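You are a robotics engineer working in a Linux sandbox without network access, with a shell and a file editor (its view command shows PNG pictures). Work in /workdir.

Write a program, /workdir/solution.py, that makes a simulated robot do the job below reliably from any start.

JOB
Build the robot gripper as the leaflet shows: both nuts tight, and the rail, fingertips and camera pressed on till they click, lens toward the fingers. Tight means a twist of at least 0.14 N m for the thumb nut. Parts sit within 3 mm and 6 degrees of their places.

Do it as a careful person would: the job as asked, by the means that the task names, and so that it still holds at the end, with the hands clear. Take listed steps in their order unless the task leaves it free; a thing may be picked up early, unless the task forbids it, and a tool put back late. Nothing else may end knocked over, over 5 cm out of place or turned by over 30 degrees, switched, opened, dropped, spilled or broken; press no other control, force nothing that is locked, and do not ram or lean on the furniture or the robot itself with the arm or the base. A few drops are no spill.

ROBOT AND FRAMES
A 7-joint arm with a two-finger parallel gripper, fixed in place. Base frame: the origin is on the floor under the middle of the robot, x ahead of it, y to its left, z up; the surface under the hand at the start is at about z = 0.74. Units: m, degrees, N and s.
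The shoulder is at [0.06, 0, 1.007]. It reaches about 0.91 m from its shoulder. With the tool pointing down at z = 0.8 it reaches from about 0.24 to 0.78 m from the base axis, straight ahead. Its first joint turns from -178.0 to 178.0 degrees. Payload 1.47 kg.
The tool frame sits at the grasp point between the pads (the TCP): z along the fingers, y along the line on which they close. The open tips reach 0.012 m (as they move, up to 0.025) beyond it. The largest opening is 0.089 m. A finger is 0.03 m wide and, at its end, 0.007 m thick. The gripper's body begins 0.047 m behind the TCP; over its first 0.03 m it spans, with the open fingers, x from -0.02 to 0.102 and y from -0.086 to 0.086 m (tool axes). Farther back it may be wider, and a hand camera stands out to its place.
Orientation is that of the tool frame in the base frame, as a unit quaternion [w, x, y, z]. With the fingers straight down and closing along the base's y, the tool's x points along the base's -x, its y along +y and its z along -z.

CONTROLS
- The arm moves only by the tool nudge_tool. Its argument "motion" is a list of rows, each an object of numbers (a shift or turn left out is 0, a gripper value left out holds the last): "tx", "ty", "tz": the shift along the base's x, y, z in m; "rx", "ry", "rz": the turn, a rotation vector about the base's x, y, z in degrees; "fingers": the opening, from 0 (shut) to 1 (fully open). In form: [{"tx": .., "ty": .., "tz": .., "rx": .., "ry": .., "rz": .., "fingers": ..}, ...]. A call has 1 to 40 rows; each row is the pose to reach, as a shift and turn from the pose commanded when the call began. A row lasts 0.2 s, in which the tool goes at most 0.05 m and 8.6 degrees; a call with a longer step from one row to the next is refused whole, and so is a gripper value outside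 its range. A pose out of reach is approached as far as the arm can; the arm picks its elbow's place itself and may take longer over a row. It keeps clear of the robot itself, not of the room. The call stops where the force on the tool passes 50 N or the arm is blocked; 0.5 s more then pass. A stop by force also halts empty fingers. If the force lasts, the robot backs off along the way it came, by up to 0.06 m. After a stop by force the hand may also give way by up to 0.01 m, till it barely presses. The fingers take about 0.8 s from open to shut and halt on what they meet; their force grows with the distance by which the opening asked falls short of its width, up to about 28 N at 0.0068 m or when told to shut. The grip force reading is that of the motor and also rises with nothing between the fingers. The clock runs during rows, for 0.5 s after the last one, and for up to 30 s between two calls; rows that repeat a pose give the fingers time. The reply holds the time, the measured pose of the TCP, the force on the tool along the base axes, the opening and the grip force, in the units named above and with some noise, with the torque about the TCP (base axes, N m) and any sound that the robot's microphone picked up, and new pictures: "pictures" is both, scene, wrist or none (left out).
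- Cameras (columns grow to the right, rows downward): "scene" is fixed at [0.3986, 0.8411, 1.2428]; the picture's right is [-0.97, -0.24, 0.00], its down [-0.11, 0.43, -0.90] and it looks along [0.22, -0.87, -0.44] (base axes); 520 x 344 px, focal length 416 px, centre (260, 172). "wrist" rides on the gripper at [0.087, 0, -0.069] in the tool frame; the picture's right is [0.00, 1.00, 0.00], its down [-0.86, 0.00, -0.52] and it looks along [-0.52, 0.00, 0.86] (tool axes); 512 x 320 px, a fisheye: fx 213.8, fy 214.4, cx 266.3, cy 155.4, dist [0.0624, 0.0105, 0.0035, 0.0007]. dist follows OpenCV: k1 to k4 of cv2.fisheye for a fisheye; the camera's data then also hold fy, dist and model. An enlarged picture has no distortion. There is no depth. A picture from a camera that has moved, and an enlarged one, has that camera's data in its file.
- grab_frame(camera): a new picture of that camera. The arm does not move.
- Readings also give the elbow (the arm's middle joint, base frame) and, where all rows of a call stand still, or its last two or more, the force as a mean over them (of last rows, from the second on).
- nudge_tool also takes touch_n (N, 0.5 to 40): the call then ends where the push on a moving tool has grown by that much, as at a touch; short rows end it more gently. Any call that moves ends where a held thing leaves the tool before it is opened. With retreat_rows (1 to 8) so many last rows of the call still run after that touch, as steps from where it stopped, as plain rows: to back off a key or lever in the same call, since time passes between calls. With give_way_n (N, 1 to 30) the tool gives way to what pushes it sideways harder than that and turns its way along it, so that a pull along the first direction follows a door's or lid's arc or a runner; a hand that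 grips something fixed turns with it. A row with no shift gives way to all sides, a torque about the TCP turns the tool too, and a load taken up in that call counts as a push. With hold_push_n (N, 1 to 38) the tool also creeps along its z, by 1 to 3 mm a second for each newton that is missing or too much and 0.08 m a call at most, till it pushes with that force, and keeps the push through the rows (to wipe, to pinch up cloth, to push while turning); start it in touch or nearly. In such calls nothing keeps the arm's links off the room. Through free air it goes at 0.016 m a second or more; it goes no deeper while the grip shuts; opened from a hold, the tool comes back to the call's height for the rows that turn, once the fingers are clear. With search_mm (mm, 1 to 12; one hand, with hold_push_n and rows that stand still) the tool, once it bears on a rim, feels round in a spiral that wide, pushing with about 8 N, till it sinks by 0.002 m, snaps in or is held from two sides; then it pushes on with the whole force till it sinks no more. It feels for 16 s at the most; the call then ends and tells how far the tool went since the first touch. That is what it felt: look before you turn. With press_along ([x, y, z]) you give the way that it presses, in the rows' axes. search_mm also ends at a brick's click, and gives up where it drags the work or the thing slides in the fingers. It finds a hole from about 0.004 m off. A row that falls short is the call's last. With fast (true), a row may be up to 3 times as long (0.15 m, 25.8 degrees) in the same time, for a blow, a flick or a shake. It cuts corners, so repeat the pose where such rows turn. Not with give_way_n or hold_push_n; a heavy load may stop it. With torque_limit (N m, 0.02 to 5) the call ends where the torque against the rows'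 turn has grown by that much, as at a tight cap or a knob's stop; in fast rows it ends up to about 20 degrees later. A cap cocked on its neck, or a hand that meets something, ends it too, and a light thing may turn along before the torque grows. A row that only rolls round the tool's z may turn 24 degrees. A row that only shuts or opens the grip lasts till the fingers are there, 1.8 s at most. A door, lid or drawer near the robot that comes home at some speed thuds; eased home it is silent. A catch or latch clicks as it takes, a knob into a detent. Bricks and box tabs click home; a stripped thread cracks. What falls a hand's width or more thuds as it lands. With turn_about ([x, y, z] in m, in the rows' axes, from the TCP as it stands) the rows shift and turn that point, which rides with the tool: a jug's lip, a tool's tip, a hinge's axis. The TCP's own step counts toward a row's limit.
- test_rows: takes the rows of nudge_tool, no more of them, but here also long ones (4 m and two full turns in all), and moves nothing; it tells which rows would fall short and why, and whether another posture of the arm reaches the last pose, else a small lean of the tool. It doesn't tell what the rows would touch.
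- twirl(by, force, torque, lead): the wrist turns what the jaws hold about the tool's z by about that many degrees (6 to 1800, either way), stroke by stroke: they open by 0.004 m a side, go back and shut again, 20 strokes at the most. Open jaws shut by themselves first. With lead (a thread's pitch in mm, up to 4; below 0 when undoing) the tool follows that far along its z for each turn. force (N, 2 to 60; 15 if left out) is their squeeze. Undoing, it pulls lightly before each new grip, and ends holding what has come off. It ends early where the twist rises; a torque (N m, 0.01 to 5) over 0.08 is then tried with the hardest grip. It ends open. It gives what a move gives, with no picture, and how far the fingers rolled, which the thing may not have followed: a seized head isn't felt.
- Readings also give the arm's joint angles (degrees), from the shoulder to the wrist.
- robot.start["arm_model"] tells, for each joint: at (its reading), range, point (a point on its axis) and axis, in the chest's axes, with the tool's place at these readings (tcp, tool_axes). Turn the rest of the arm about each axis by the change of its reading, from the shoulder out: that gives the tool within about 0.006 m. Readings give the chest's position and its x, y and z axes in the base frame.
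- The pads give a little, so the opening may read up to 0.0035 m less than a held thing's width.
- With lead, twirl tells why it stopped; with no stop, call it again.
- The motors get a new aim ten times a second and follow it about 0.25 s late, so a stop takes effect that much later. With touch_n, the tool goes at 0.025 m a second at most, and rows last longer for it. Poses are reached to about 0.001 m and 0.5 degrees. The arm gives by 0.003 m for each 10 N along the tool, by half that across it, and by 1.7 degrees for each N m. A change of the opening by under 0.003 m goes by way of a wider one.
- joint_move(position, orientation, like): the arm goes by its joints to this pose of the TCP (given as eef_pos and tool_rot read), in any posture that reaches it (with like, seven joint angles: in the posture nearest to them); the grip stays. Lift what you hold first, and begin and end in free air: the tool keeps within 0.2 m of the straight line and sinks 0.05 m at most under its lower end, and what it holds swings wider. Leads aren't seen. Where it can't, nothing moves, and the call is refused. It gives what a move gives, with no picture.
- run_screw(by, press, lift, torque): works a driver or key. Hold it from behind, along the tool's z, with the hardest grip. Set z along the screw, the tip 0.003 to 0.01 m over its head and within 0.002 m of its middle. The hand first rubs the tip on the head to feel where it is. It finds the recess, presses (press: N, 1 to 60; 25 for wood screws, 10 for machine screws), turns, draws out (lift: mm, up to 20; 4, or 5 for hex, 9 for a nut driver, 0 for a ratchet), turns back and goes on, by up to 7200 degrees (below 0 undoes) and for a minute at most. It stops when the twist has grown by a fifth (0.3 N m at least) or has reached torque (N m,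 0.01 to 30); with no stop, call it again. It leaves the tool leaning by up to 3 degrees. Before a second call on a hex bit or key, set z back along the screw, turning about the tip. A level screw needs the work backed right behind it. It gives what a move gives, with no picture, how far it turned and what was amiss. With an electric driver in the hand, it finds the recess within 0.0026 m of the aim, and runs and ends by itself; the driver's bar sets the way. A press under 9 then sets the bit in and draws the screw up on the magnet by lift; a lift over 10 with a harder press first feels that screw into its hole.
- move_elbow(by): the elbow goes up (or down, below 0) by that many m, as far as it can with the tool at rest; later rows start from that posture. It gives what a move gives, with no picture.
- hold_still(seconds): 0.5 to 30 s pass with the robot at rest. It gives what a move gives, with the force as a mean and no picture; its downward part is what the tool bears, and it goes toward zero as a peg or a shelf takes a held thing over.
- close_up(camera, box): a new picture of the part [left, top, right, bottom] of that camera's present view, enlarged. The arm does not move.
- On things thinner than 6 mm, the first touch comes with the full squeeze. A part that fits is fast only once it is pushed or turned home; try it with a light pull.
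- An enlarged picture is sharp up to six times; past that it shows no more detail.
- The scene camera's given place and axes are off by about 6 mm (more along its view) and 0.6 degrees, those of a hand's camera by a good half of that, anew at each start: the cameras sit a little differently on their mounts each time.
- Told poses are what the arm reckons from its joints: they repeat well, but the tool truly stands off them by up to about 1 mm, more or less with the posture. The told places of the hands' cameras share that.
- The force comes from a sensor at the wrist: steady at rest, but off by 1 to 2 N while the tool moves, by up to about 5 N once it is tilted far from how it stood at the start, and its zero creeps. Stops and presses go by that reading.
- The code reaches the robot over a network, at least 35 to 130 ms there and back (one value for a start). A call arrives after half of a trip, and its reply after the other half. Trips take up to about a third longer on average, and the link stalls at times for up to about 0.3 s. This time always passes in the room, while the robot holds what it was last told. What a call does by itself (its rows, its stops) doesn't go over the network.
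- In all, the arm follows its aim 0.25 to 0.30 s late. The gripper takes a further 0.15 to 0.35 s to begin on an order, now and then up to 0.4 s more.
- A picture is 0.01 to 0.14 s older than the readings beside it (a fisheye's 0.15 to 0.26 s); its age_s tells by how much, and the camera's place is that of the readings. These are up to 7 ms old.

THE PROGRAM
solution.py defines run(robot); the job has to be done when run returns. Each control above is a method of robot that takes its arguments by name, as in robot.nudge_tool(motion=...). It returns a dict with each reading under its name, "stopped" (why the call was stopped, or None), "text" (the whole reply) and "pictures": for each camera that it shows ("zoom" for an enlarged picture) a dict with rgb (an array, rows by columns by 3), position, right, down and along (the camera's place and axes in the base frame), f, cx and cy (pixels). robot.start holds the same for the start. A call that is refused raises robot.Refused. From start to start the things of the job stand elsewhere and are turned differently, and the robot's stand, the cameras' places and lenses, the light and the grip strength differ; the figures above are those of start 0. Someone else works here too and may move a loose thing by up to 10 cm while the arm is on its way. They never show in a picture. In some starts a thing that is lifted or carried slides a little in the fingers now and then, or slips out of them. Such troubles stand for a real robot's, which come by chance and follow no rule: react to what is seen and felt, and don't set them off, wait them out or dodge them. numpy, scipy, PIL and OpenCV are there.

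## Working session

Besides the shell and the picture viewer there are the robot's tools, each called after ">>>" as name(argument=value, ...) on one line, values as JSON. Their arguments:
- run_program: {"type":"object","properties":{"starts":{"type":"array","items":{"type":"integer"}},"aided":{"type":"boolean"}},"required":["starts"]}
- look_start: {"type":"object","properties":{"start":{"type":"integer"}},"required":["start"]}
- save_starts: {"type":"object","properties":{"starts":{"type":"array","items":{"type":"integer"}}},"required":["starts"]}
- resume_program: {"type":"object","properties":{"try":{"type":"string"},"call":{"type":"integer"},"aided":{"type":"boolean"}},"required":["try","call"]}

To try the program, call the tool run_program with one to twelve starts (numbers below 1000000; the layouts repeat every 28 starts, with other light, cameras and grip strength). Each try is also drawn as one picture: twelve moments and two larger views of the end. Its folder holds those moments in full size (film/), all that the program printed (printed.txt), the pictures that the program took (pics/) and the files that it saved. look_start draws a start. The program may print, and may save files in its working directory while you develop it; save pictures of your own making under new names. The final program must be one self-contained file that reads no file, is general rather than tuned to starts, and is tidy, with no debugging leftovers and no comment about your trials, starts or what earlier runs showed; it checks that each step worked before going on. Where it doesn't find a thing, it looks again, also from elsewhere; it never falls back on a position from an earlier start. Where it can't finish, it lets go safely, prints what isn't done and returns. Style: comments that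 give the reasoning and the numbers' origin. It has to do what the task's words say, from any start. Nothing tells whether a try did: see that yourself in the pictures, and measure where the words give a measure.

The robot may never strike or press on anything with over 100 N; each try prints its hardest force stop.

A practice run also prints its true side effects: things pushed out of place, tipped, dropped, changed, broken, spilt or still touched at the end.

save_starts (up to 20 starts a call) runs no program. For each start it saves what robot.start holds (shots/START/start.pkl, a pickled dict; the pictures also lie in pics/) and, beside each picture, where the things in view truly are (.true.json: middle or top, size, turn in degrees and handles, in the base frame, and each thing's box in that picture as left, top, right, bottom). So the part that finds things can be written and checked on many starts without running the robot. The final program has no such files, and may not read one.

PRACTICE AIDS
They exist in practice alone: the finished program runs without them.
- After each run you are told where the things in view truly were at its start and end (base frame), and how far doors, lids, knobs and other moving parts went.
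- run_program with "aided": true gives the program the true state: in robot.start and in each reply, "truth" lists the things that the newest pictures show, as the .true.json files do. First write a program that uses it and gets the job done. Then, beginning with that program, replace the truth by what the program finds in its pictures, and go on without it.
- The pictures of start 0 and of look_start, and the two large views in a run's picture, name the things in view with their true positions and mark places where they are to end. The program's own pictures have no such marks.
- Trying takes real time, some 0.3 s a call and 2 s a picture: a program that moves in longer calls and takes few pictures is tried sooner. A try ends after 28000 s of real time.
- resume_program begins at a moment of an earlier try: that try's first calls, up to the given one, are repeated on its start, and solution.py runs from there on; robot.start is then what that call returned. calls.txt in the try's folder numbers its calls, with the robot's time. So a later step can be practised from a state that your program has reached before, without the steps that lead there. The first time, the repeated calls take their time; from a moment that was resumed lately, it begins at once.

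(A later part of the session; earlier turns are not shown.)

>>> run_program(starts=[13,9,1,26], aided=true)

```text
start 13: the program ran to its end; ended at 35 s after 29 calls; force stops 0; side effects: none; picture: runs/009_start13/film.png
truly, at the start (base frame, m): mounting foot middle [0.572, 0.06, 0.755], turned 89.0 degrees; palm housing middle [0.408, 0.059, 0.758], turned 57.0 degrees; servo motor middle [0.694, 0.069, 0.767], turned -171.0 degrees; servo crank middle [0.535, 0.244, 0.75], turned -130.0 degrees; finger slider middle [0.614, -0.421, 0.754], turned 158.0 degrees; drive link middle [0.727, -0.369, 0.744], turned -57.0 degrees; gripper finger middle [0.485, -0.259, 0.75], turned 34.0 degrees; finger slider middle [0.579, -0.192, 0.754], turned 91.0 degrees; drive link middle [0.44, -0.145, 0.744], turned 13.0 degrees; gripper finger middle [0.631, -0.325, 0.75], turned -2.0 degrees; camera post middle [0.717, -0.278, 0.791], turned -90.0 degrees; thumb nut middle [0.472, 0.268, 0.747], turned -120.0 degrees; slide rail middle [0.634, 0.259, 0.748], turned -85.0 degrees; rubber fingertip middle [0.809, -0.275, 0.756], turned -29.0 degrees; rubber fingertip middle [0.639, -0.117, 0.756], turned 172.0 degrees; wrist camera middle [0.451, -0.357, 0.755], turned 5.0 degrees
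truly, at the end (base frame, m): mounting foot middle [0.572, 0.06, 0.755], turned 89.0 degrees; palm housing middle [0.408, 0.059, 0.758], turned 57.0 degrees; servo motor middle [0.694, 0.069, 0.767], turned -171.0 degrees; servo crank middle [0.535, 0.244, 0.75], turned -130.0 degrees; finger slider middle [0.614, -0.421, 0.754], turned 158.0 degrees; drive link middle [0.727, -0.369, 0.744], turned -57.0 degrees; gripper finger middle [0.485, -0.259, 0.75], turned 34.0 degrees; finger slider middle [0.579, -0.192, 0.754], turned 91.0 degrees; drive link middle [0.44, -0.145, 0.744], turned 13.0 degrees; gripper finger middle [0.631, -0.325, 0.75], turned -2.0 degrees; camera post middle [0.717, -0.278, 0.791], turned -90.0 degrees; thumb nut middle [0.74, 0.024, 0.747], turned -110.0 degrees; thumb nut middle [0.472, 0.268, 0.747], turned -120.0 degrees; slide rail middle [0.634, 0.259, 0.748], turned -85.0 degrees; rubber fingertip middle [0.809, -0.275, 0.756], turned -29.0 degrees; rubber fingertip middle [0.639, -0.117, 0.756], turned 172.0 degrees
0 True 4.8 [ 0.2  0.3 -0.3] 0.21 [40.1, 25.9, -5.1, 86.5, 2.9, 49.8, -1.4]
    [-0.6 -0.3  0.4]
1 True 7.2 [ 0.5 -0.5 -0.4] 0.1 [29.3, 21.0, -10.3, 94.0, 5.4, 47.3, -3.6]
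    [-0.5  0.3  0.3]
2 True 9.6 [ 1.3 -0.  -0.3] 0.4 [20.8, 12.9, -20.8, 105.9, 7.2, 44.0, -5.3]
    [-0.8  0.1  0.4]
3 True 12.0 [-0.1  0.1 -0.3] 0.46 [6.1, 20.1, -27.3, 97.6, 12.2, 46.8, -7.6]
    [-0.6  0.2  0.4]
4 True 14.2 [ 0.8 -0.2 -0.6] 0.24 [-8.4, 29.7, -32.7, 85.6, 20.6, 52.1, -11.9]
    [-0.3  0.6  0.4]
5 True 16.7 [ 0.2 -0.2 -0.7] 0.26 [-7.3, -10.0, -43.6, 129.0, -11.0, 40.6, 8.3]
    [-0.5  0.3  0.4]
6 True 19.1 [ 1.  -0.6 -0.1] 0.34 [-6.7, -44.0, -22.8, 154.8, -22.7, 50.6, 17.5]
    [-0.7  0.2  0.5]
7 True 21.3 [ 0.   0.1 -0.2] 0.36 [16.8, -47.6, -12.4, 158.5, -13.1, 50.6, 10.0]
    [-0.4  0.   0.5]
8 True 23.5 [ 0.5  0.4 -0.3] 0.28 [40.6, -35.7, -4.1, 152.6, -3.9, 44.9, 3.0]
    [-0.4 -0.1  0.5]
9 True 25.9 [ 0.  -0.7 -0.3] 0.37 [50.5, -1.3, 4.1, 122.4, 0.4, 41.1, -0.5]
    [ 0.  -0.1  0.1]
err [ 0.9 -0.2 -0.9] [ 0.35 -0.11  0.04] 29.2
err [-0.1 -0.   0.3] [-0.34 -0.01  0.15] 30.1
err [-0.3  0.4  0.1] [ 0.23 -0.22 -0.42] 31.0
err [0.  0.4 0.1] [-0.01  0.34  0.04] 31.8
err [ 0.5 -0.5  0.1] [-0.22 -0.35  0.15] 32.7
err [ 0.4 -0.5 -0. ] [-0.22 -0.35  0.15] 33.8

start 9: the program ran to its end; ended at 33 s after 29 calls; force stops 0; side effects: none; picture: runs/009_start9/film.png
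truly, at the start (base frame, m): mounting foot middle [0.469, 0.126, 0.755], turned 125.0 degrees; palm housing middle [0.602, 0.315, 0.758], turned 172.0 degrees; servo motor middle [0.602, 0.2, 0.767], turned -88.0 degrees; servo crank middle [0.704, 0.197, 0.75], turned -107.0 degrees; finger slider middle [0.491, -0.042, 0.754], turned 96.0 degrees; drive link middle [0.455, -0.361, 0.744], turned 136.0 degrees; gripper finger middle [0.63, -0.163, 0.75], turned 114.0 degrees; finger slider middle [0.431, -0.065, 0.754], turned 123.0 degrees; drive link middle [0.655, -0.229, 0.744], turned 163.0 degrees; gripper finger middle [0.605, -0.085, 0.75], turned -68.0 degrees; camera post middle [0.758, -0.224, 0.791], turned -90.0 degrees; thumb nut middle [0.72, 0.335, 0.747], turned -140.0 degrees; thumb nut middle [0.782, 0.322, 0.747], turned -75.0 degrees; slide rail middle [0.697, 0.073, 0.748], turned -130.0 degrees; rubber fingertip middle [0.661, -0.363, 0.756], turned -119.0 degrees; rubber fingertip middle [0.688, -0.278, 0.756], turned 49.0 degrees
truly, at the end (base frame, m): mounting foot middle [0.469, 0.126, 0.755], turned 125.0 degrees; palm housing middle [0.602, 0.315, 0.758], turned 172.0 degrees; servo motor middle [0.602, 0.2, 0.767], turned -88.0 degrees; servo crank middle [0.704, 0.197, 0.75], turned -107.0 degrees; finger slider middle [0.491, -0.042, 0.754], turned 96.0 degrees; drive link middle [0.455, -0.361, 0.744], turned 136.0 degrees; gripper finger middle [0.63, -0.163, 0.75], turned 114.0 degrees; finger slider middle [0.431, -0.065, 0.754], turned 123.0 degrees; drive link middle [0.655, -0.229, 0.744], turned 163.0 degrees; gripper finger middle [0.605, -0.085, 0.75], turned -68.0 degrees; camera post middle [0.758, -0.224,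 0.791], turned -90.0 degrees; thumb nut middle [0.72, 0.335, 0.747], turned -140.0 degrees; thumb nut middle [0.782, 0.322, 0.747], turned -75.0 degrees; slide rail middle [0.697, 0.073, 0.748], turned -130.0 degrees; rubber fingertip middle [0.661, -0.363, 0.756], turned -119.0 degrees; rubber fingertip middle [0.688, -0.278, 0.756], turned 49.0 degrees
0 True 4.8 [ 0.6 -0.5 -0.5] 0.4 [62.4, 29.7, -33.7, 85.9, 20.7, 52.0, -12.1]
    [-0.6 -0.2  0.4]
1 True 7.0 [0.2 0.5 0. ] 0.26 [51.6, 31.1, -38.7, 85.6, 24.9, 53.0, -14.1]
    [-0.6 -0.1  0.2]
2 True 9.1 [ 0.4  0.5 -0.9] 0.4 [45.5, 22.5, -47.6, 100.1, 22.9, 47.5, -14.2]
    [-0.4 -0.3  0.3]
3 True 11.1 [ 0.7 -0.  -0.1] 0.33 [26.4, 28.9, -50.6, 93.3, 29.6, 52.1, -17.8]
    [-0.7  0.1  0.1]
4 True 13.2 [ 0.6 -0.2 -0.2] 0.49 [7.6, 36.3, -51.9, 84.5, 34.6, 56.4, -19.2]
    [-0.7 -0.  -0. ]
5 True 15.7 [ 0.   0.6 -0.7] 0.55 [68.2, 22.4, -120.4, 131.8, 29.6, 44.4, -21.3]
    [-0.3 -0.1  0.3]
6 True 18.1 [1.2 0.2 0.4] 0.45 [104.5, 54.9, -138.6, 152.2, 43.8, 62.3, -34.9]
    [-0.4 -0.1 -0.1]
7 True 20.2 [ 0.3 -0.5 -0.6] 0.33 [114.2, 82.9, -132.4, 152.4, 62.9, 90.4, -51.6]
    [-0.3 -0.2 -0.1]
8 True 22.2 [0.8 0.6 0.9] 0.43 [121.1, 92.6, -126.4, 139.4, 78.3, 105.6, -55.7]
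    [-0.4 -0.4  0.2]
9 True 24.5 [ 0.4  0.2 -0.8] 0.47 [117.1, 88.8, -117.2, 110.0, 92.6, 102.6, -44.9]
    [-0.5 -0.2  0.2]
err [0.7 0.2 0. ] [0.34 0.02 0.1 ] 27.8
err [-0.2  0.  -0.1] [-0.1  -0.35  0.22] 28.6
err [-0.3 -0.4 -0.3] [-0.02  0.34  0.1 ] 29.4
err [-0.2  0.2 -0.1] [-0.1  -0.35 -0.24] 30.2
err [-0.2  0.3 -0.2] [-0.02  0.34  0.22] 31.0
err [-0.1  0.4 -0.1] [-0.02  0.34  0.22] 32.0

start 1: the program ran to its end; ended at 32 s after 25 calls; force stops 0; side effects: none; picture: runs/009_start1/film.png
truly, at the start (base frame, m): mounting foot middle [0.438, 0.243, 0.755], turned -174.0 degrees; palm housing middle [0.498, 0.46, 0.758], turned 9.0 degrees; servo motor middle [0.671, 0.255, 0.767], turned 150.0 degrees; servo crank middle [0.641, 0.369, 0.75], turned 143.0 degrees; finger slider middle [0.583, 0.29, 0.754], turned -148.0 degrees; drive link middle [0.519, 0.091, 0.744], turned -48.0 degrees; gripper finger middle [0.638, 0.11, 0.75], turned -146.0 degrees; finger slider middle [0.541, -0.096, 0.754], turned -59.0 degrees; drive link middle [0.738, 0.229, 0.744], turned 14.0 degrees; gripper finger middle [0.607, -0.003, 0.75], turned 62.0 degrees; camera post middle [0.742, -0.06, 0.791], turned -90.0 degrees; thumb nut middle [0.587, 0.559, 0.747], turned 172.0 degrees; thumb nut middle [0.568, 0.194, 0.747], turned -135.0 degrees; slide rail middle [0.736, 0.389, 0.748], turned -97.0 degrees; rubber fingertip middle [0.369, 0.0, 0.756], turned -137.0 degrees; rubber fingertip middle [0.857, -0.06, 0.756], turned -70.0 degrees
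truly, at the end (base frame, m): mounting foot middle [0.438, 0.243, 0.755], turned -174.0 degrees; palm housing middle [0.498, 0.46, 0.758], turned 9.0 degrees; servo motor middle [0.671, 0.255, 0.767], turned 150.0 degrees; servo crank middle [0.641, 0.369, 0.75], turned 143.0 degrees; finger slider middle [0.583, 0.29, 0.754], turned -148.0 degrees; drive link middle [0.519, 0.091, 0.744], turned -48.0 degrees; gripper finger middle [0.638, 0.11, 0.75], turned -146.0 degrees; finger slider middle [0.541, -0.096, 0.754], turned -59.0 degrees; drive link middle [0.738, 0.229, 0.744], turned 14.0 degrees; gripper finger middle [0.607, -0.003, 0.75], turned 62.0 degrees; camera post middle [0.742, -0.06, 0.791], turned -90.0 degrees; thumb nut middle [0.587, 0.559, 0.747], turned 172.0 degrees; thumb nut middle [0.568, 0.194, 0.747], turned -135.0 degrees; slide rail middle [0.736, 0.389, 0.748], turned -97.0 degrees; rubber fingertip middle [0.369, 0.0, 0.756], turned -137.0 degrees; rubber fingertip middle [0.857, -0.06, 0.756], turned -70.0 degrees
0 True 6.8 [-0.5 -0.3 -0. ] 0.27 [10.2, 30.7, 38.4, 86.0, -24.5, 52.6, 14.3]
    [-0.5  0.2  0.3]
1 True 9.3 [ 0.2 -0.2 -0.8] 0.21 [-12.2, 10.5, 35.1, 110.5, -8.8, 43.0, 5.9]
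    [-0.3  0.1  0.3]
2 True 11.8 [ 0.8 -0.1 -0.1] 0.11 [-23.0, 8.3, 23.6, 111.8, -5.2, 42.5, 3.7]
    [-0.4  0.1  0.3]
3 True 14.1 [ 0.1 -0.3  0.2] 0.36 [-33.1, 23.6, 16.4, 90.8, -9.4, 48.9, 5.9]
    [-0.5  0.5 -0.1]
4 True 16.8 [ 0.9 -0.2 -0.1] 0.41 [-47.5, -26.6, 7.9, 146.2, 6.1, 42.4, -4.9]
    [-0.2  0.1  0.3]
5 True 18.9 [ 0.1  0.6 -0.1] 0.38 [-25.8, -48.1, 15.0, 158.4, 15.6, 51.1, -11.9]
    [-0.2  0.2  0.3]
6 True 21.2 [-0.2 -0.4  0.1] 0.45 [4.2, -50.8, 24.8, 157.4, 27.2, 55.0, -21.6]
    [-0.6  0.1  0.1]
7 True 23.3 [ 0.3  0.3 -0.6] 0.06 [12.7, -29.8, 43.0, 141.3, 30.0, 46.4, -22.6]
    [ 0.1 -0.5  0.2]
err [ 0.3 -0.6 -0.4] [-0.11 -0.01  0.  ] 26.2
err [ 0.4  0.4 -0.3] [-0.23 -0.02  0.  ] 27.1
err [0.4 0.2 1. ] [0.34 0.03 0.  ] 27.9
err [-0.4  0.1 -0.1] [-0.11 -0.01  0.  ] 28.6
err [-0.3  0.1 -0. ] [-0.22 -0.14  0.  ] 29.5
err [-0.3  0.1 -0. ] [-0.22 -0.14  0.  ] 30.6

start 26: the program ran to its end; ended at 31 s after 27 calls; force stops 0; side effects: none; picture: runs/009_start26/film.png
truly, at the start (base frame, m): mounting foot middle [0.625, -0.245, 0.755], turned -90.0 degrees; palm housing middle [0.49, -0.16, 0.758], turned 91.0 degrees; servo motor middle [0.691, -0.114, 0.767], turned 62.0 degrees; servo crank middle [0.613, 0.152, 0.75], turned -58.0 degrees; finger slider middle [0.404, -0.507, 0.754], turned -105.0 degrees; drive link middle [0.673, -0.418, 0.744], turned 148.0 degrees; gripper finger middle [0.744, -0.222, 0.75], turned -29.0 degrees; finger slider middle [0.639, -0.49, 0.754], turned -80.0 degrees; drive link middle [0.636, -0.367, 0.744], turned -9.0 degrees; gripper finger middle [0.461, -0.393, 0.75], turned -172.0 degrees; camera post middle [0.757, -0.508, 0.791], turned -95.0 degrees; thumb nut middle [0.593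, 0.03, 0.747], turned 103.0 degrees; thumb nut middle [0.708, 0.019, 0.747], turned -94.0 degrees; slide rail middle [0.776, 0.098, 0.748], turned 9.0 degrees; rubber fingertip middle [0.464, -0.639, 0.756], turned -54.0 degrees; rubber fingertip middle [0.581, -0.472, 0.756], turned 137.0 degrees
truly, at the end (base frame, m): mounting foot middle [0.625, -0.245, 0.755], turned -90.0 degrees; palm housing middle [0.49, -0.16, 0.758], turned 91.0 degrees; servo motor middle [0.691, -0.114, 0.767], turned 62.0 degrees; servo crank middle [0.613, 0.152, 0.75], turned -58.0 degrees; finger slider middle [0.404, -0.507, 0.754], turned -105.0 degrees; drive link middle [0.673, -0.418, 0.744], turned 148.0 degrees; gripper finger middle [0.744, -0.222, 0.75], turned -29.0 degrees; finger slider middle [0.639, -0.49, 0.754], turned -80.0 degrees; drive link middle [0.636, -0.367, 0.744], turned -9.0 degrees; gripper finger middle [0.461, -0.393, 0.75], turned -172.0 degrees; camera post middle [0.757, -0.508, 0.791], turned -95.0 degrees; thumb nut middle [0.593, 0.03, 0.747], turned 103.0 degrees; thumb nut middle [0.708, 0.019, 0.747], turned -94.0 degrees; slide rail middle [0.776, 0.098, 0.748], turned 9.0 degrees; rubber fingertip middle [0.464, -0.639, 0.756], turned -54.0 degrees; rubber fingertip middle [0.581, -0.472, 0.756], turned 137.0 degrees
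0 True 6.0 [-0.6  0.3 -0. ] 0.11 [-14.0, 29.9, 37.5, 86.2, -23.0, 52.6, 13.2]
    [-3.5 -0.5 -0.7]
1 True 8.1 [ 3.6 -0.6  0.5] 0.05 [-27.8, 24.8, 30.3, 91.1, -16.5, 49.9, 9.8]
    [-3.5  0.1 -0.5]
2 True 10.3 [3.4 0.3 0.7] 0.25 [-38.7, 27.9, 23.9, 85.1, -14.5, 51.8, 8.4]
    [-3.2  0.6 -0.6]
3 True 12.3 [ 3.1 -0.3  0.8] 0.34 [-50.0, 27.3, 20.1, 85.2, -12.0, 51.5, 7.3]
    [-3.2  0.8 -0.6]
4 True 15.0 [ 3.1 -1.2  0.4] 0.46 [-67.2, 26.0, 7.7, 85.9, -5.0, 50.2, 2.8]
    [-3.1  1.2 -0.5]
5 True 16.8 [ 3.3 -0.1  0.7] 0.25 [-65.4, 5.2, 14.8, 114.2, -2.4, 42.9, 1.8]
    [-3.   0.7 -0.5]
6 True 19.0 [ 2.7 -1.5  0.4] 0.48 [-54.3, -26.4, 19.2, 144.3, 13.1, 43.0, -9.7]
    [-3.   0.6 -0.5]
7 True 21.1 [3.8 0.1 1. ] 0.39 [-30.9, -46.0, 22.8, 154.8, 23.2, 53.0, -18.6]
    [-3.7  0.  -0.5]
8 True 23.1 [ 3.1 -0.3  0.8] 0.33 [-13.3, -40.3, 34.9, 148.7, 31.9, 50.9, -24.8]
    [-3.5 -0.8 -0.9]
err [3.5 0.1 0.9] [0.27 0.18 0.13] 25.9
err [ 0.4  0.9 -0.1] [-0.25 -0.06  0.13] 26.7
err [ 0.2 -0.4 -0.4] [ 0.16  0.2  -0.46] 27.5
err [-0.1  0.1  0.1] [-0.25 -0.06  0.13] 28.3
err [-0.2  0.1 -0.2] [-0.16 -0.2   0.13] 29.1
err [-0.2  0.1 -0.1] [-0.16 -0.2   0.13] 30.1
```

```bash
ls /workdir/runs
```

```text
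002_start1
004_start0
005_start0
006_start0
007_start13
008_start13
009_start1
009_start13
009_start26
009_start9
```

```bash
cd /workdir && ls -la . dev src runs && wc -l src/*.py dev/*.py
```

```text
.:
total 64
drwxr-xr-x  8 agent agent  4096 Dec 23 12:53 .
drwxr-xr-x 22 root  root   4096 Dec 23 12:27 ..
drwxr-xr-x  2 agent agent  4096 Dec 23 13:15 dev
drwxr-xr-x  2 agent agent  4096 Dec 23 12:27 pics
drwxr-xr-x 12 agent agent  4096 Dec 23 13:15 runs
drwxr-xr-x 30 agent agent  4096 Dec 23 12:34 shots
-rw-r--r--  1 agent agent 24949 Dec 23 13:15 solution.py
drwxr-xr-x  2 agent agent  4096 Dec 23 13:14 src
drwxr-xr-x  3 agent agent  4096 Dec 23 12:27 start0

dev:
total 9704
drwxr-xr-x 2 agent agent    4096 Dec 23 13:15 .
drwxr-xr-x 8 agent agent    4096 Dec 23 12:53 ..
-rw-r--r-- 1 agent agent    6473 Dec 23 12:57 ba.pkl
-rw-r--r-- 1 agent agent    4677 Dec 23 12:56 ba.py
-rw-r--r-- 1 agent agent    1119 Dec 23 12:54 cam0.py
-rw-r--r-- 1 agent agent    1331 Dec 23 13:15 collect.py
-rw-r--r-- 1 agent agent 4103407 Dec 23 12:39 leafA.png
-rw-r--r-- 1 agent agent 5791402 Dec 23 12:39 leafB.png
-rw-r--r-- 1 agent agent     808 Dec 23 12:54 rect.py
-rw-r--r-- 1 agent agent    3397 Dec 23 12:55 shapes.py

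runs:
total 48
drwxr-xr-x 12 agent agent 4096 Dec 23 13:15 .
drwxr-xr-x  8 agent agent 4096 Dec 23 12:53 ..
drwxr-xr-x  3 agent agent 4096 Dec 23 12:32 002_start1
drwxr-xr-x  4 agent agent 4096 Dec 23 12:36 004_start0
drwxr-xr-x  4 agent agent 4096 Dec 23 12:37 005_start0
drwxr-xr-x  4 agent agent 4096 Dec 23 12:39 006_start0
drwxr-xr-x  4 agent agent 4096 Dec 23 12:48 007_start13
drwxr-xr-x  4 agent agent 4096 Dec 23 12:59 008_start13
drwxr-xr-x  4 agent agent 4096 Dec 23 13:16 009_start1
drwxr-xr-x  4 agent agent 4096 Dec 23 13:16 009_start13
drwxr-xr-x  4 agent agent 4096 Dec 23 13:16 009_start26
drwxr-xr-x  4 agent agent 4096 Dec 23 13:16 009_start9

src:
total 44
drwxr-xr-x 2 agent agent 4096 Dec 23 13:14 .
drwxr-xr-x 8 agent agent 4096 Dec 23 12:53 ..
-rw-r--r-- 1 agent agent 8254 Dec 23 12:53 a_geom.py
-rw-r--r-- 1 agent agent 4758 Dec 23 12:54 c_view.py
-rw-r--r-- 1 agent agent 6492 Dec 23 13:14 e_arm.py
-rw-r--r-- 1 agent agent 4114 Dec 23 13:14 f_table.py
  195 src/a_geom.py
  105 src/c_view.py
  142 src/e_arm.py
   85 src/f_table.py
   77 dev/ba.py
   18 dev/cam0.py
   25 dev/collect.py
   14 dev/rect.py
   45 dev/shapes.py
  706 total
```

```bash
cd /workdir && cat src/a_geom.py src/c_view.py
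```

```text
import itertools
import math

import cv2
import numpy as np
from scipy.spatial.transform import Rotation

MM = 1e-3
UP = np.array([0.0, 0.0, 1.0])


# ---------------------------------------------------------------------------
# Rigid motions. A pose is a 4 x 4 matrix, in metres; angles are in degrees.
# ---------------------------------------------------------------------------

def pose(rot=None, at=(0, 0, 0)):
    T = np.eye(4)
    if rot is not None:
        T[:3, :3] = rot
    T[:3, 3] = at
    return T


def turn(axis, angle):
    c, s = math.cos(math.radians(angle)), math.sin(math.radians(angle))
    return np.array({'x': [[1, 0, 0], [0, c, -s], [0, s, c]],
                     'y': [[c, 0, s], [0, 1, 0], [-s, 0, c]],
                     'z': [[c, -s, 0], [s, c, 0], [0, 0, 1]]}[axis], float)


def inverse(T):
    return pose(T[:3, :3].T, -T[:3, :3].T @ T[:3, 3])


def apply(T, points):
    return np.asarray(points) @ T[:3, :3].T + T[:3, 3]


def shifted(T, by):
    return pose(T[:3, :3], T[:3, 3] + by)


def rotvec(rot):
    return Rotation.from_matrix(rot).as_rotvec()


def twisted(T, step, about):
    """T shifted by step[:3] and turned by the rotation vector step[3:] about a point."""
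    rot = Rotation.from_rotvec(step[3:]).as_matrix()
    return pose(rot @ T[:3, :3], rot @ (T[:3, 3] - about) + about + step[:3])


def angle_between(A, B):
    cosine = (np.trace(A[:3, :3].T @ B[:3, :3]) - 1) / 2
    return math.degrees(math.acos(min(1.0, max(-1.0, cosine))))


def heading(vector):
    return math.degrees(math.atan2(vector[1], vector[0]))


def unit(v):
    return v / (np.linalg.norm(v, axis=-1, keepdims=True) + 1e-12)


# ---------------------------------------------------------------------------
# Solids: unions of convex prisms, with prisms cut out of them. Sizes in mm.
# ---------------------------------------------------------------------------

def rect(width, depth, radius=0.0, at=(0, 0), steps=4):
    """Outline of a rectangle with round corners, counter-clockwise."""
    points = []
    for k, (sx, sy) in enumerate(((1, 1), (-1, 1), (-1, -1), (1, -1))):
        for a in np.radians(90 * k + np.linspace(0, 90, steps + 1 if radius else 1)):
            p = (at[0] + sx * (width / 2 - radius) + radius * math.cos(a),
                 at[1] + sy * (depth / 2 - radius) + radius * math.sin(a))
            if not points or min(math.dist(p, points[-1]), math.dist(p, points[0])) > 1e-6:
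                points.append(p)
    return points


def disc(diameter, at=(0, 0), steps=4):
    return rect(diameter, diameter, diameter / 2, at, steps)


class Prism:
    """A convex outline drawn out along an axis; without a colour it is a hollow."""
    AXES = {'z': (0, 1, 2), 'y': (0, 2, 1), 'x': (1, 2, 0)}

    def __init__(self, outline, low, high, colour=None, axis='z'):
        self.outline = np.array(outline, float) * MM
        self.low, self.high, self.colour = low * MM, high * MM, colour
        self.frame = np.eye(3)[list(self.AXES[axis])]
        self.sides = np.roll(self.outline, -1, 0) - self.outline
        self.normals = unit(self.sides[:, ::-1] * (1, -1))
        self.offsets = (self.normals * self.outline).sum(1)

    def contains(self, points):
        local = points @ self.frame.T
        inside = (local[:, 2] > self.low) & (local[:, 2] < self.high)
        inside[inside] = (local[inside, :2] @ self.normals.T < self.offsets).all(1)
        return inside

    def corners(self):
        return np.vstack([np.c_[self.outline, np.full(len(self.outline), h)]
                          for h in (self.low, self.high)]) @ self.frame

    def edges(self):
        """Each edge as its two ends, the normals of its two faces, and whether it is rounded."""
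        for i, (p, side, n) in enumerate(zip(self.outline, self.sides, self.normals)):
            before = self.normals[i - 1]
            yield np.array([(*p, self.low), (*p, self.high), (*before, 0), (*n, 0)]) @ self.frame, before @ n > 0.9
            for h, way in ((self.low, -1), (self.high, 1)):
                yield np.array([(*p, h), (*(p + side), h), (0, 0, way), (*n, 0)]) @ self.frame, False


class Solid:
    """A shape with what vision and planning need: edge points, surface points and a voxel grid."""

    def __init__(self, prisms, spacing=1.5, voxel=0.5):
        self.prisms, self.voxel = prisms, voxel * MM
        self.corners = np.vstack([p.corners() for p in prisms if p.colour])
        self.low, self.high = self.corners.min(0), self.corners.max(0)
        self.centre = (self.low + self.high) / 2
        self.radius = np.linalg.norm(self.high - self.low) / 2
        self.sample_edges(spacing * MM)
        self.grid = None

    def material(self, points):
        """For each point the number of the prism that fills it, or -1."""
        which = np.full(len(points), -1)
        for k, prism in enumerate(self.prisms):
            which[prism.contains(points)] = k if prism.colour else -1
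        return which

    def sample_edges(self, spacing):
        rows = []
        for prism in self.prisms:
            for (a, b, n1, n2), rounded in prism.edges():
                count = max(1, round(np.linalg.norm(b - a) / spacing))
                rows += [(*(a + (b - a) * (k + 0.5) / count), *unit(b - a), *n1, *n2, rounded)
                         for k in range(count)]
        rows = np.array(rows)
        # Two faces part the space round an edge into four wedges. It is a true
        # edge of the solid where one or three of them are filled.
        point, n1, n2 = rows[:, :3], rows[:, 6:9], rows[:, 9:12]
        outward, across = unit(n1 + n2), unit(n1 - n2)
        probes = (-outward, -across, across, outward)
        filled = np.stack([self.material(point + 0.05 * MM * way) >= 0 for way in probes], 1)
        keep = filled.sum(1) % 2 == 1
        self.kept = keep
        self.points, self.tangents = point[keep], rows[keep, 3:6]
        self.n1, self.n2, self.rounded, self.filled = n1[keep], n2[keep], rows[keep, 12] > 0, filled[keep]

    def facing(self, eye):
        """Which edge points face the eye (given in the solid's frame), and which of them are outline."""
        sight = eye - self.points
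        wedge = 2 * ((sight * self.n1).sum(1) > 0) + ((sight * self.n2).sum(1) > 0)
        rows = np.arange(len(wedge))
        front = ~self.filled[rows, wedge]
        outline = front & ~self.filled[rows, 3 - wedge]
        return np.where(self.rounded, outline, front), outline

    def voxels(self):
        if self.grid is None:
            axes = [np.arange(a + self.voxel / 2, b, self.voxel) for a, b in zip(self.low, self.high)]
            grid = np.zeros([len(a) for a in axes], bool)
            for prism in self.prisms:
                order = prism.frame.argmax(1)
                u, v, w = (axes[k] for k in order)
                # Half a voxel is shaved off, so that a line of sight along a face stays free.
                shave = self.voxel * (0.5 if prism.colour else -0.5)
                plane = np.stack(np.meshgrid(u, v, indexing='ij'), -1)
                inside = (plane @ prism.normals.T < prism.offsets - shave).all(-1)
                block = inside[..., None] & (w > prism.low + shave) & (w < prism.high - shave)
                grid[block.transpose(np.argsort(order))] = bool(prism.colour)
            self.grid = np.pad(grid, 1)
        return self.grid

    def occupies(self, points):
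        grid = self.voxels()
        index = np.clip(((points - self.low) / self.voxel + 1).astype(int), 0, np.array(grid.shape) - 1)
        return grid[index[..., 0], index[..., 1], index[..., 2]]

    def hides(self, points, eye):
        """Which of the points (in the solid's frame) it hides from the eye."""
        way = unit(eye - points) + 1e-9
        a, b = (self.low - points) / way, (self.high - points) / way
        near = np.maximum(np.minimum(a, b).max(1), self.voxel)
        far = np.minimum(np.maximum(a, b).min(1), np.linalg.norm(eye - points, axis=1))
        hidden = far > near
        if hidden.any():
            along = near[hidden, None] + (far - near)[hidden, None] * np.linspace(0, 1, 28) ** 1.5
            hidden[hidden] = self.occupies(points[hidden, None] + along[..., None] * way[hidden, None]).any(1)
        return hidden


# ---------------------------------------------------------------------------
# Pictures, and fitting a solid's edges to them
# ---------------------------------------------------------------------------

# The hand camera in the tool frame as the data sheet gives it: right, down, along, place.
NOMINAL_MOUNT = pose(np.array([[0, 1, 0], [-0.8559, 0, -0.5172], [-0.5172, 0, 0.8559]]).T, (0.0868, 0, -0.0688))


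def told_tool(picture):
    axes = np.c_[picture['right'], picture['down'], picture['along']]
    return pose(Rotation.from_matrix(axes).as_matrix(), picture['position']) @ inverse(NOMINAL_MOUNT)


class View:
    """An enlarged (distortion-free) picture of the hand camera."""

    def __init__(self, picture, mount):
        self.tool = told_tool(picture)
        self.f, self.middle = picture['f'], np.array([picture['cx'], picture['cy']]) - 0.5
        self.size = np.array(picture['rgb'].shape[1::-1])
        # On a logarithmic scale an edge is as strong in shadow as in full light.
        self.log = np.log(picture['rgb'].astype(np.float32) + 12)
        self.blurred = {}
        self.place(mount)

    def place(self, mount):
        self.camera = self.tool @ mount
        self.eye = self.camera[:3, 3]

    def project(self, points):
        local = (points - self.eye) @ self.camera[:3, :3]
        depth = np.maximum(local[..., 2:], 0.01)
        return local[..., :2] / depth * self.f + self.middle

    def sight(self, pixels):
        rays = (np.asarray(pixels, float) - self.middle) / self.f
        return np.concatenate([rays, np.ones_like(rays[..., :1])], -1) @ self.camera[:3, :3].T

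    def onto(self, pixels, height):
        way = self.sight(pixels)
        return self.eye + way * (height - self.eye[2]) / np.minimum(way[..., 2:], -0.05)

    def within(self, pixels, margin=3):
        return ((pixels > margin) & (pixels < self.size - 1 - margin)).all(-1)

    def smooth(self, sigma):
        if sigma not in self.blurred:
            self.blurred[sigma] = cv2.GaussianBlur(self.log, (0, 0), sigma)
        return self.blurred[sigma]


def lookup(image, pixels):
    flat = pixels.reshape(-1, pixels.shape[-2], 2).astype(np.float32)
    values = cv2.remap(image, flat, None, cv2.INTER_LINEAR, borderMode=cv2.BORDER_REPLICATE)
    return values.reshape(pixels.shape[:-1] + image.shape[2:])


def contrast(step):
    """The size of a step in log colour. A change of hue counts more: shadows and gloss have little."""
    grey = step.mean(-1, keepdims=True)
    return np.sqrt(grey[..., 0] ** 2 + 2.0 * ((step - grey) ** 2).sum(-1))


def seen_edges(view, solid, T, others=()):
    """Numbers of the solid's edge points that the view should show; others are (solid, pose) pairs."""
    eye = apply(inverse(T), view.eye)
    front, _ = solid.facing(eye)
    index = np.flatnonzero(front & view.within(view.project(apply(T, solid.points))))
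    index = index[~solid.hides(solid.points[index], eye)]
    for other, place in others:
        back = inverse(place)
        index = index[~other.hides(apply(back @ T, solid.points[index]), apply(back, view.eye))]
    return index


def match_edges(view, points, tangents, reach):
    """Look across each projected edge point, up to reach (m) either way, for the picture's edge.

    Returns the pixel found, the edge's normal in the picture, and a weight for its clearness.
    """
    pixels = view.project(points)
    along = view.project(points + MM * tangents) - pixels
    scale = view.f / np.linalg.norm(points - view.eye, axis=1)
    side_on = np.linalg.norm(along, axis=1) / (scale * MM)
    along = unit(along)
    normal = along[:, ::-1] * (1, -1)
    span = max(2.5, reach * np.median(scale))
    stride = max(0.5, span / 16)
    offsets = np.arange(-math.ceil(span / stride) - 2, math.ceil(span / stride) + 3) * stride
    image = view.smooth(1.0 if stride < 1.5 else 2.0)
    line = pixels[:, None] + offsets[:, None] * normal[:, None]
    profile = sum(lookup(image, line + k * along[:, None]) for k in (-2, 0, 2)) / 3
    slope = contrast(profile[:, 2:] - profile[:, :-2]) / (2 * min(stride, 1.5))
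    left, mid, right = slope[:, :-2], slope[:, 1:-1], slope[:, 2:]
    offsets = offsets[2:-2]
    peak = (mid >= left) & (mid > right)
    merit = peak * mid / (mid + 0.03) * np.exp(-(offsets / span) ** 2)
    rows, best = np.arange(len(points)), merit.argmax(1)
    a, b, c = left[rows, best], mid[rows, best], right[rows, best]
    offset = offsets[best] + stride * np.clip((a - c) / np.minimum(2 * (a - 2 * b + c), -1e-9), -0.5, 0.5)
    # Picture grain alone makes slopes of about 0.006 a pixel.
    weight = peak[rows, best] * np.clip((b - 0.006) / 0.02, 0, 1) * np.clip(side_on * 3 - 0.5, 0, 1)
    return pixels + offset[:, None] * normal, normal, weight
```

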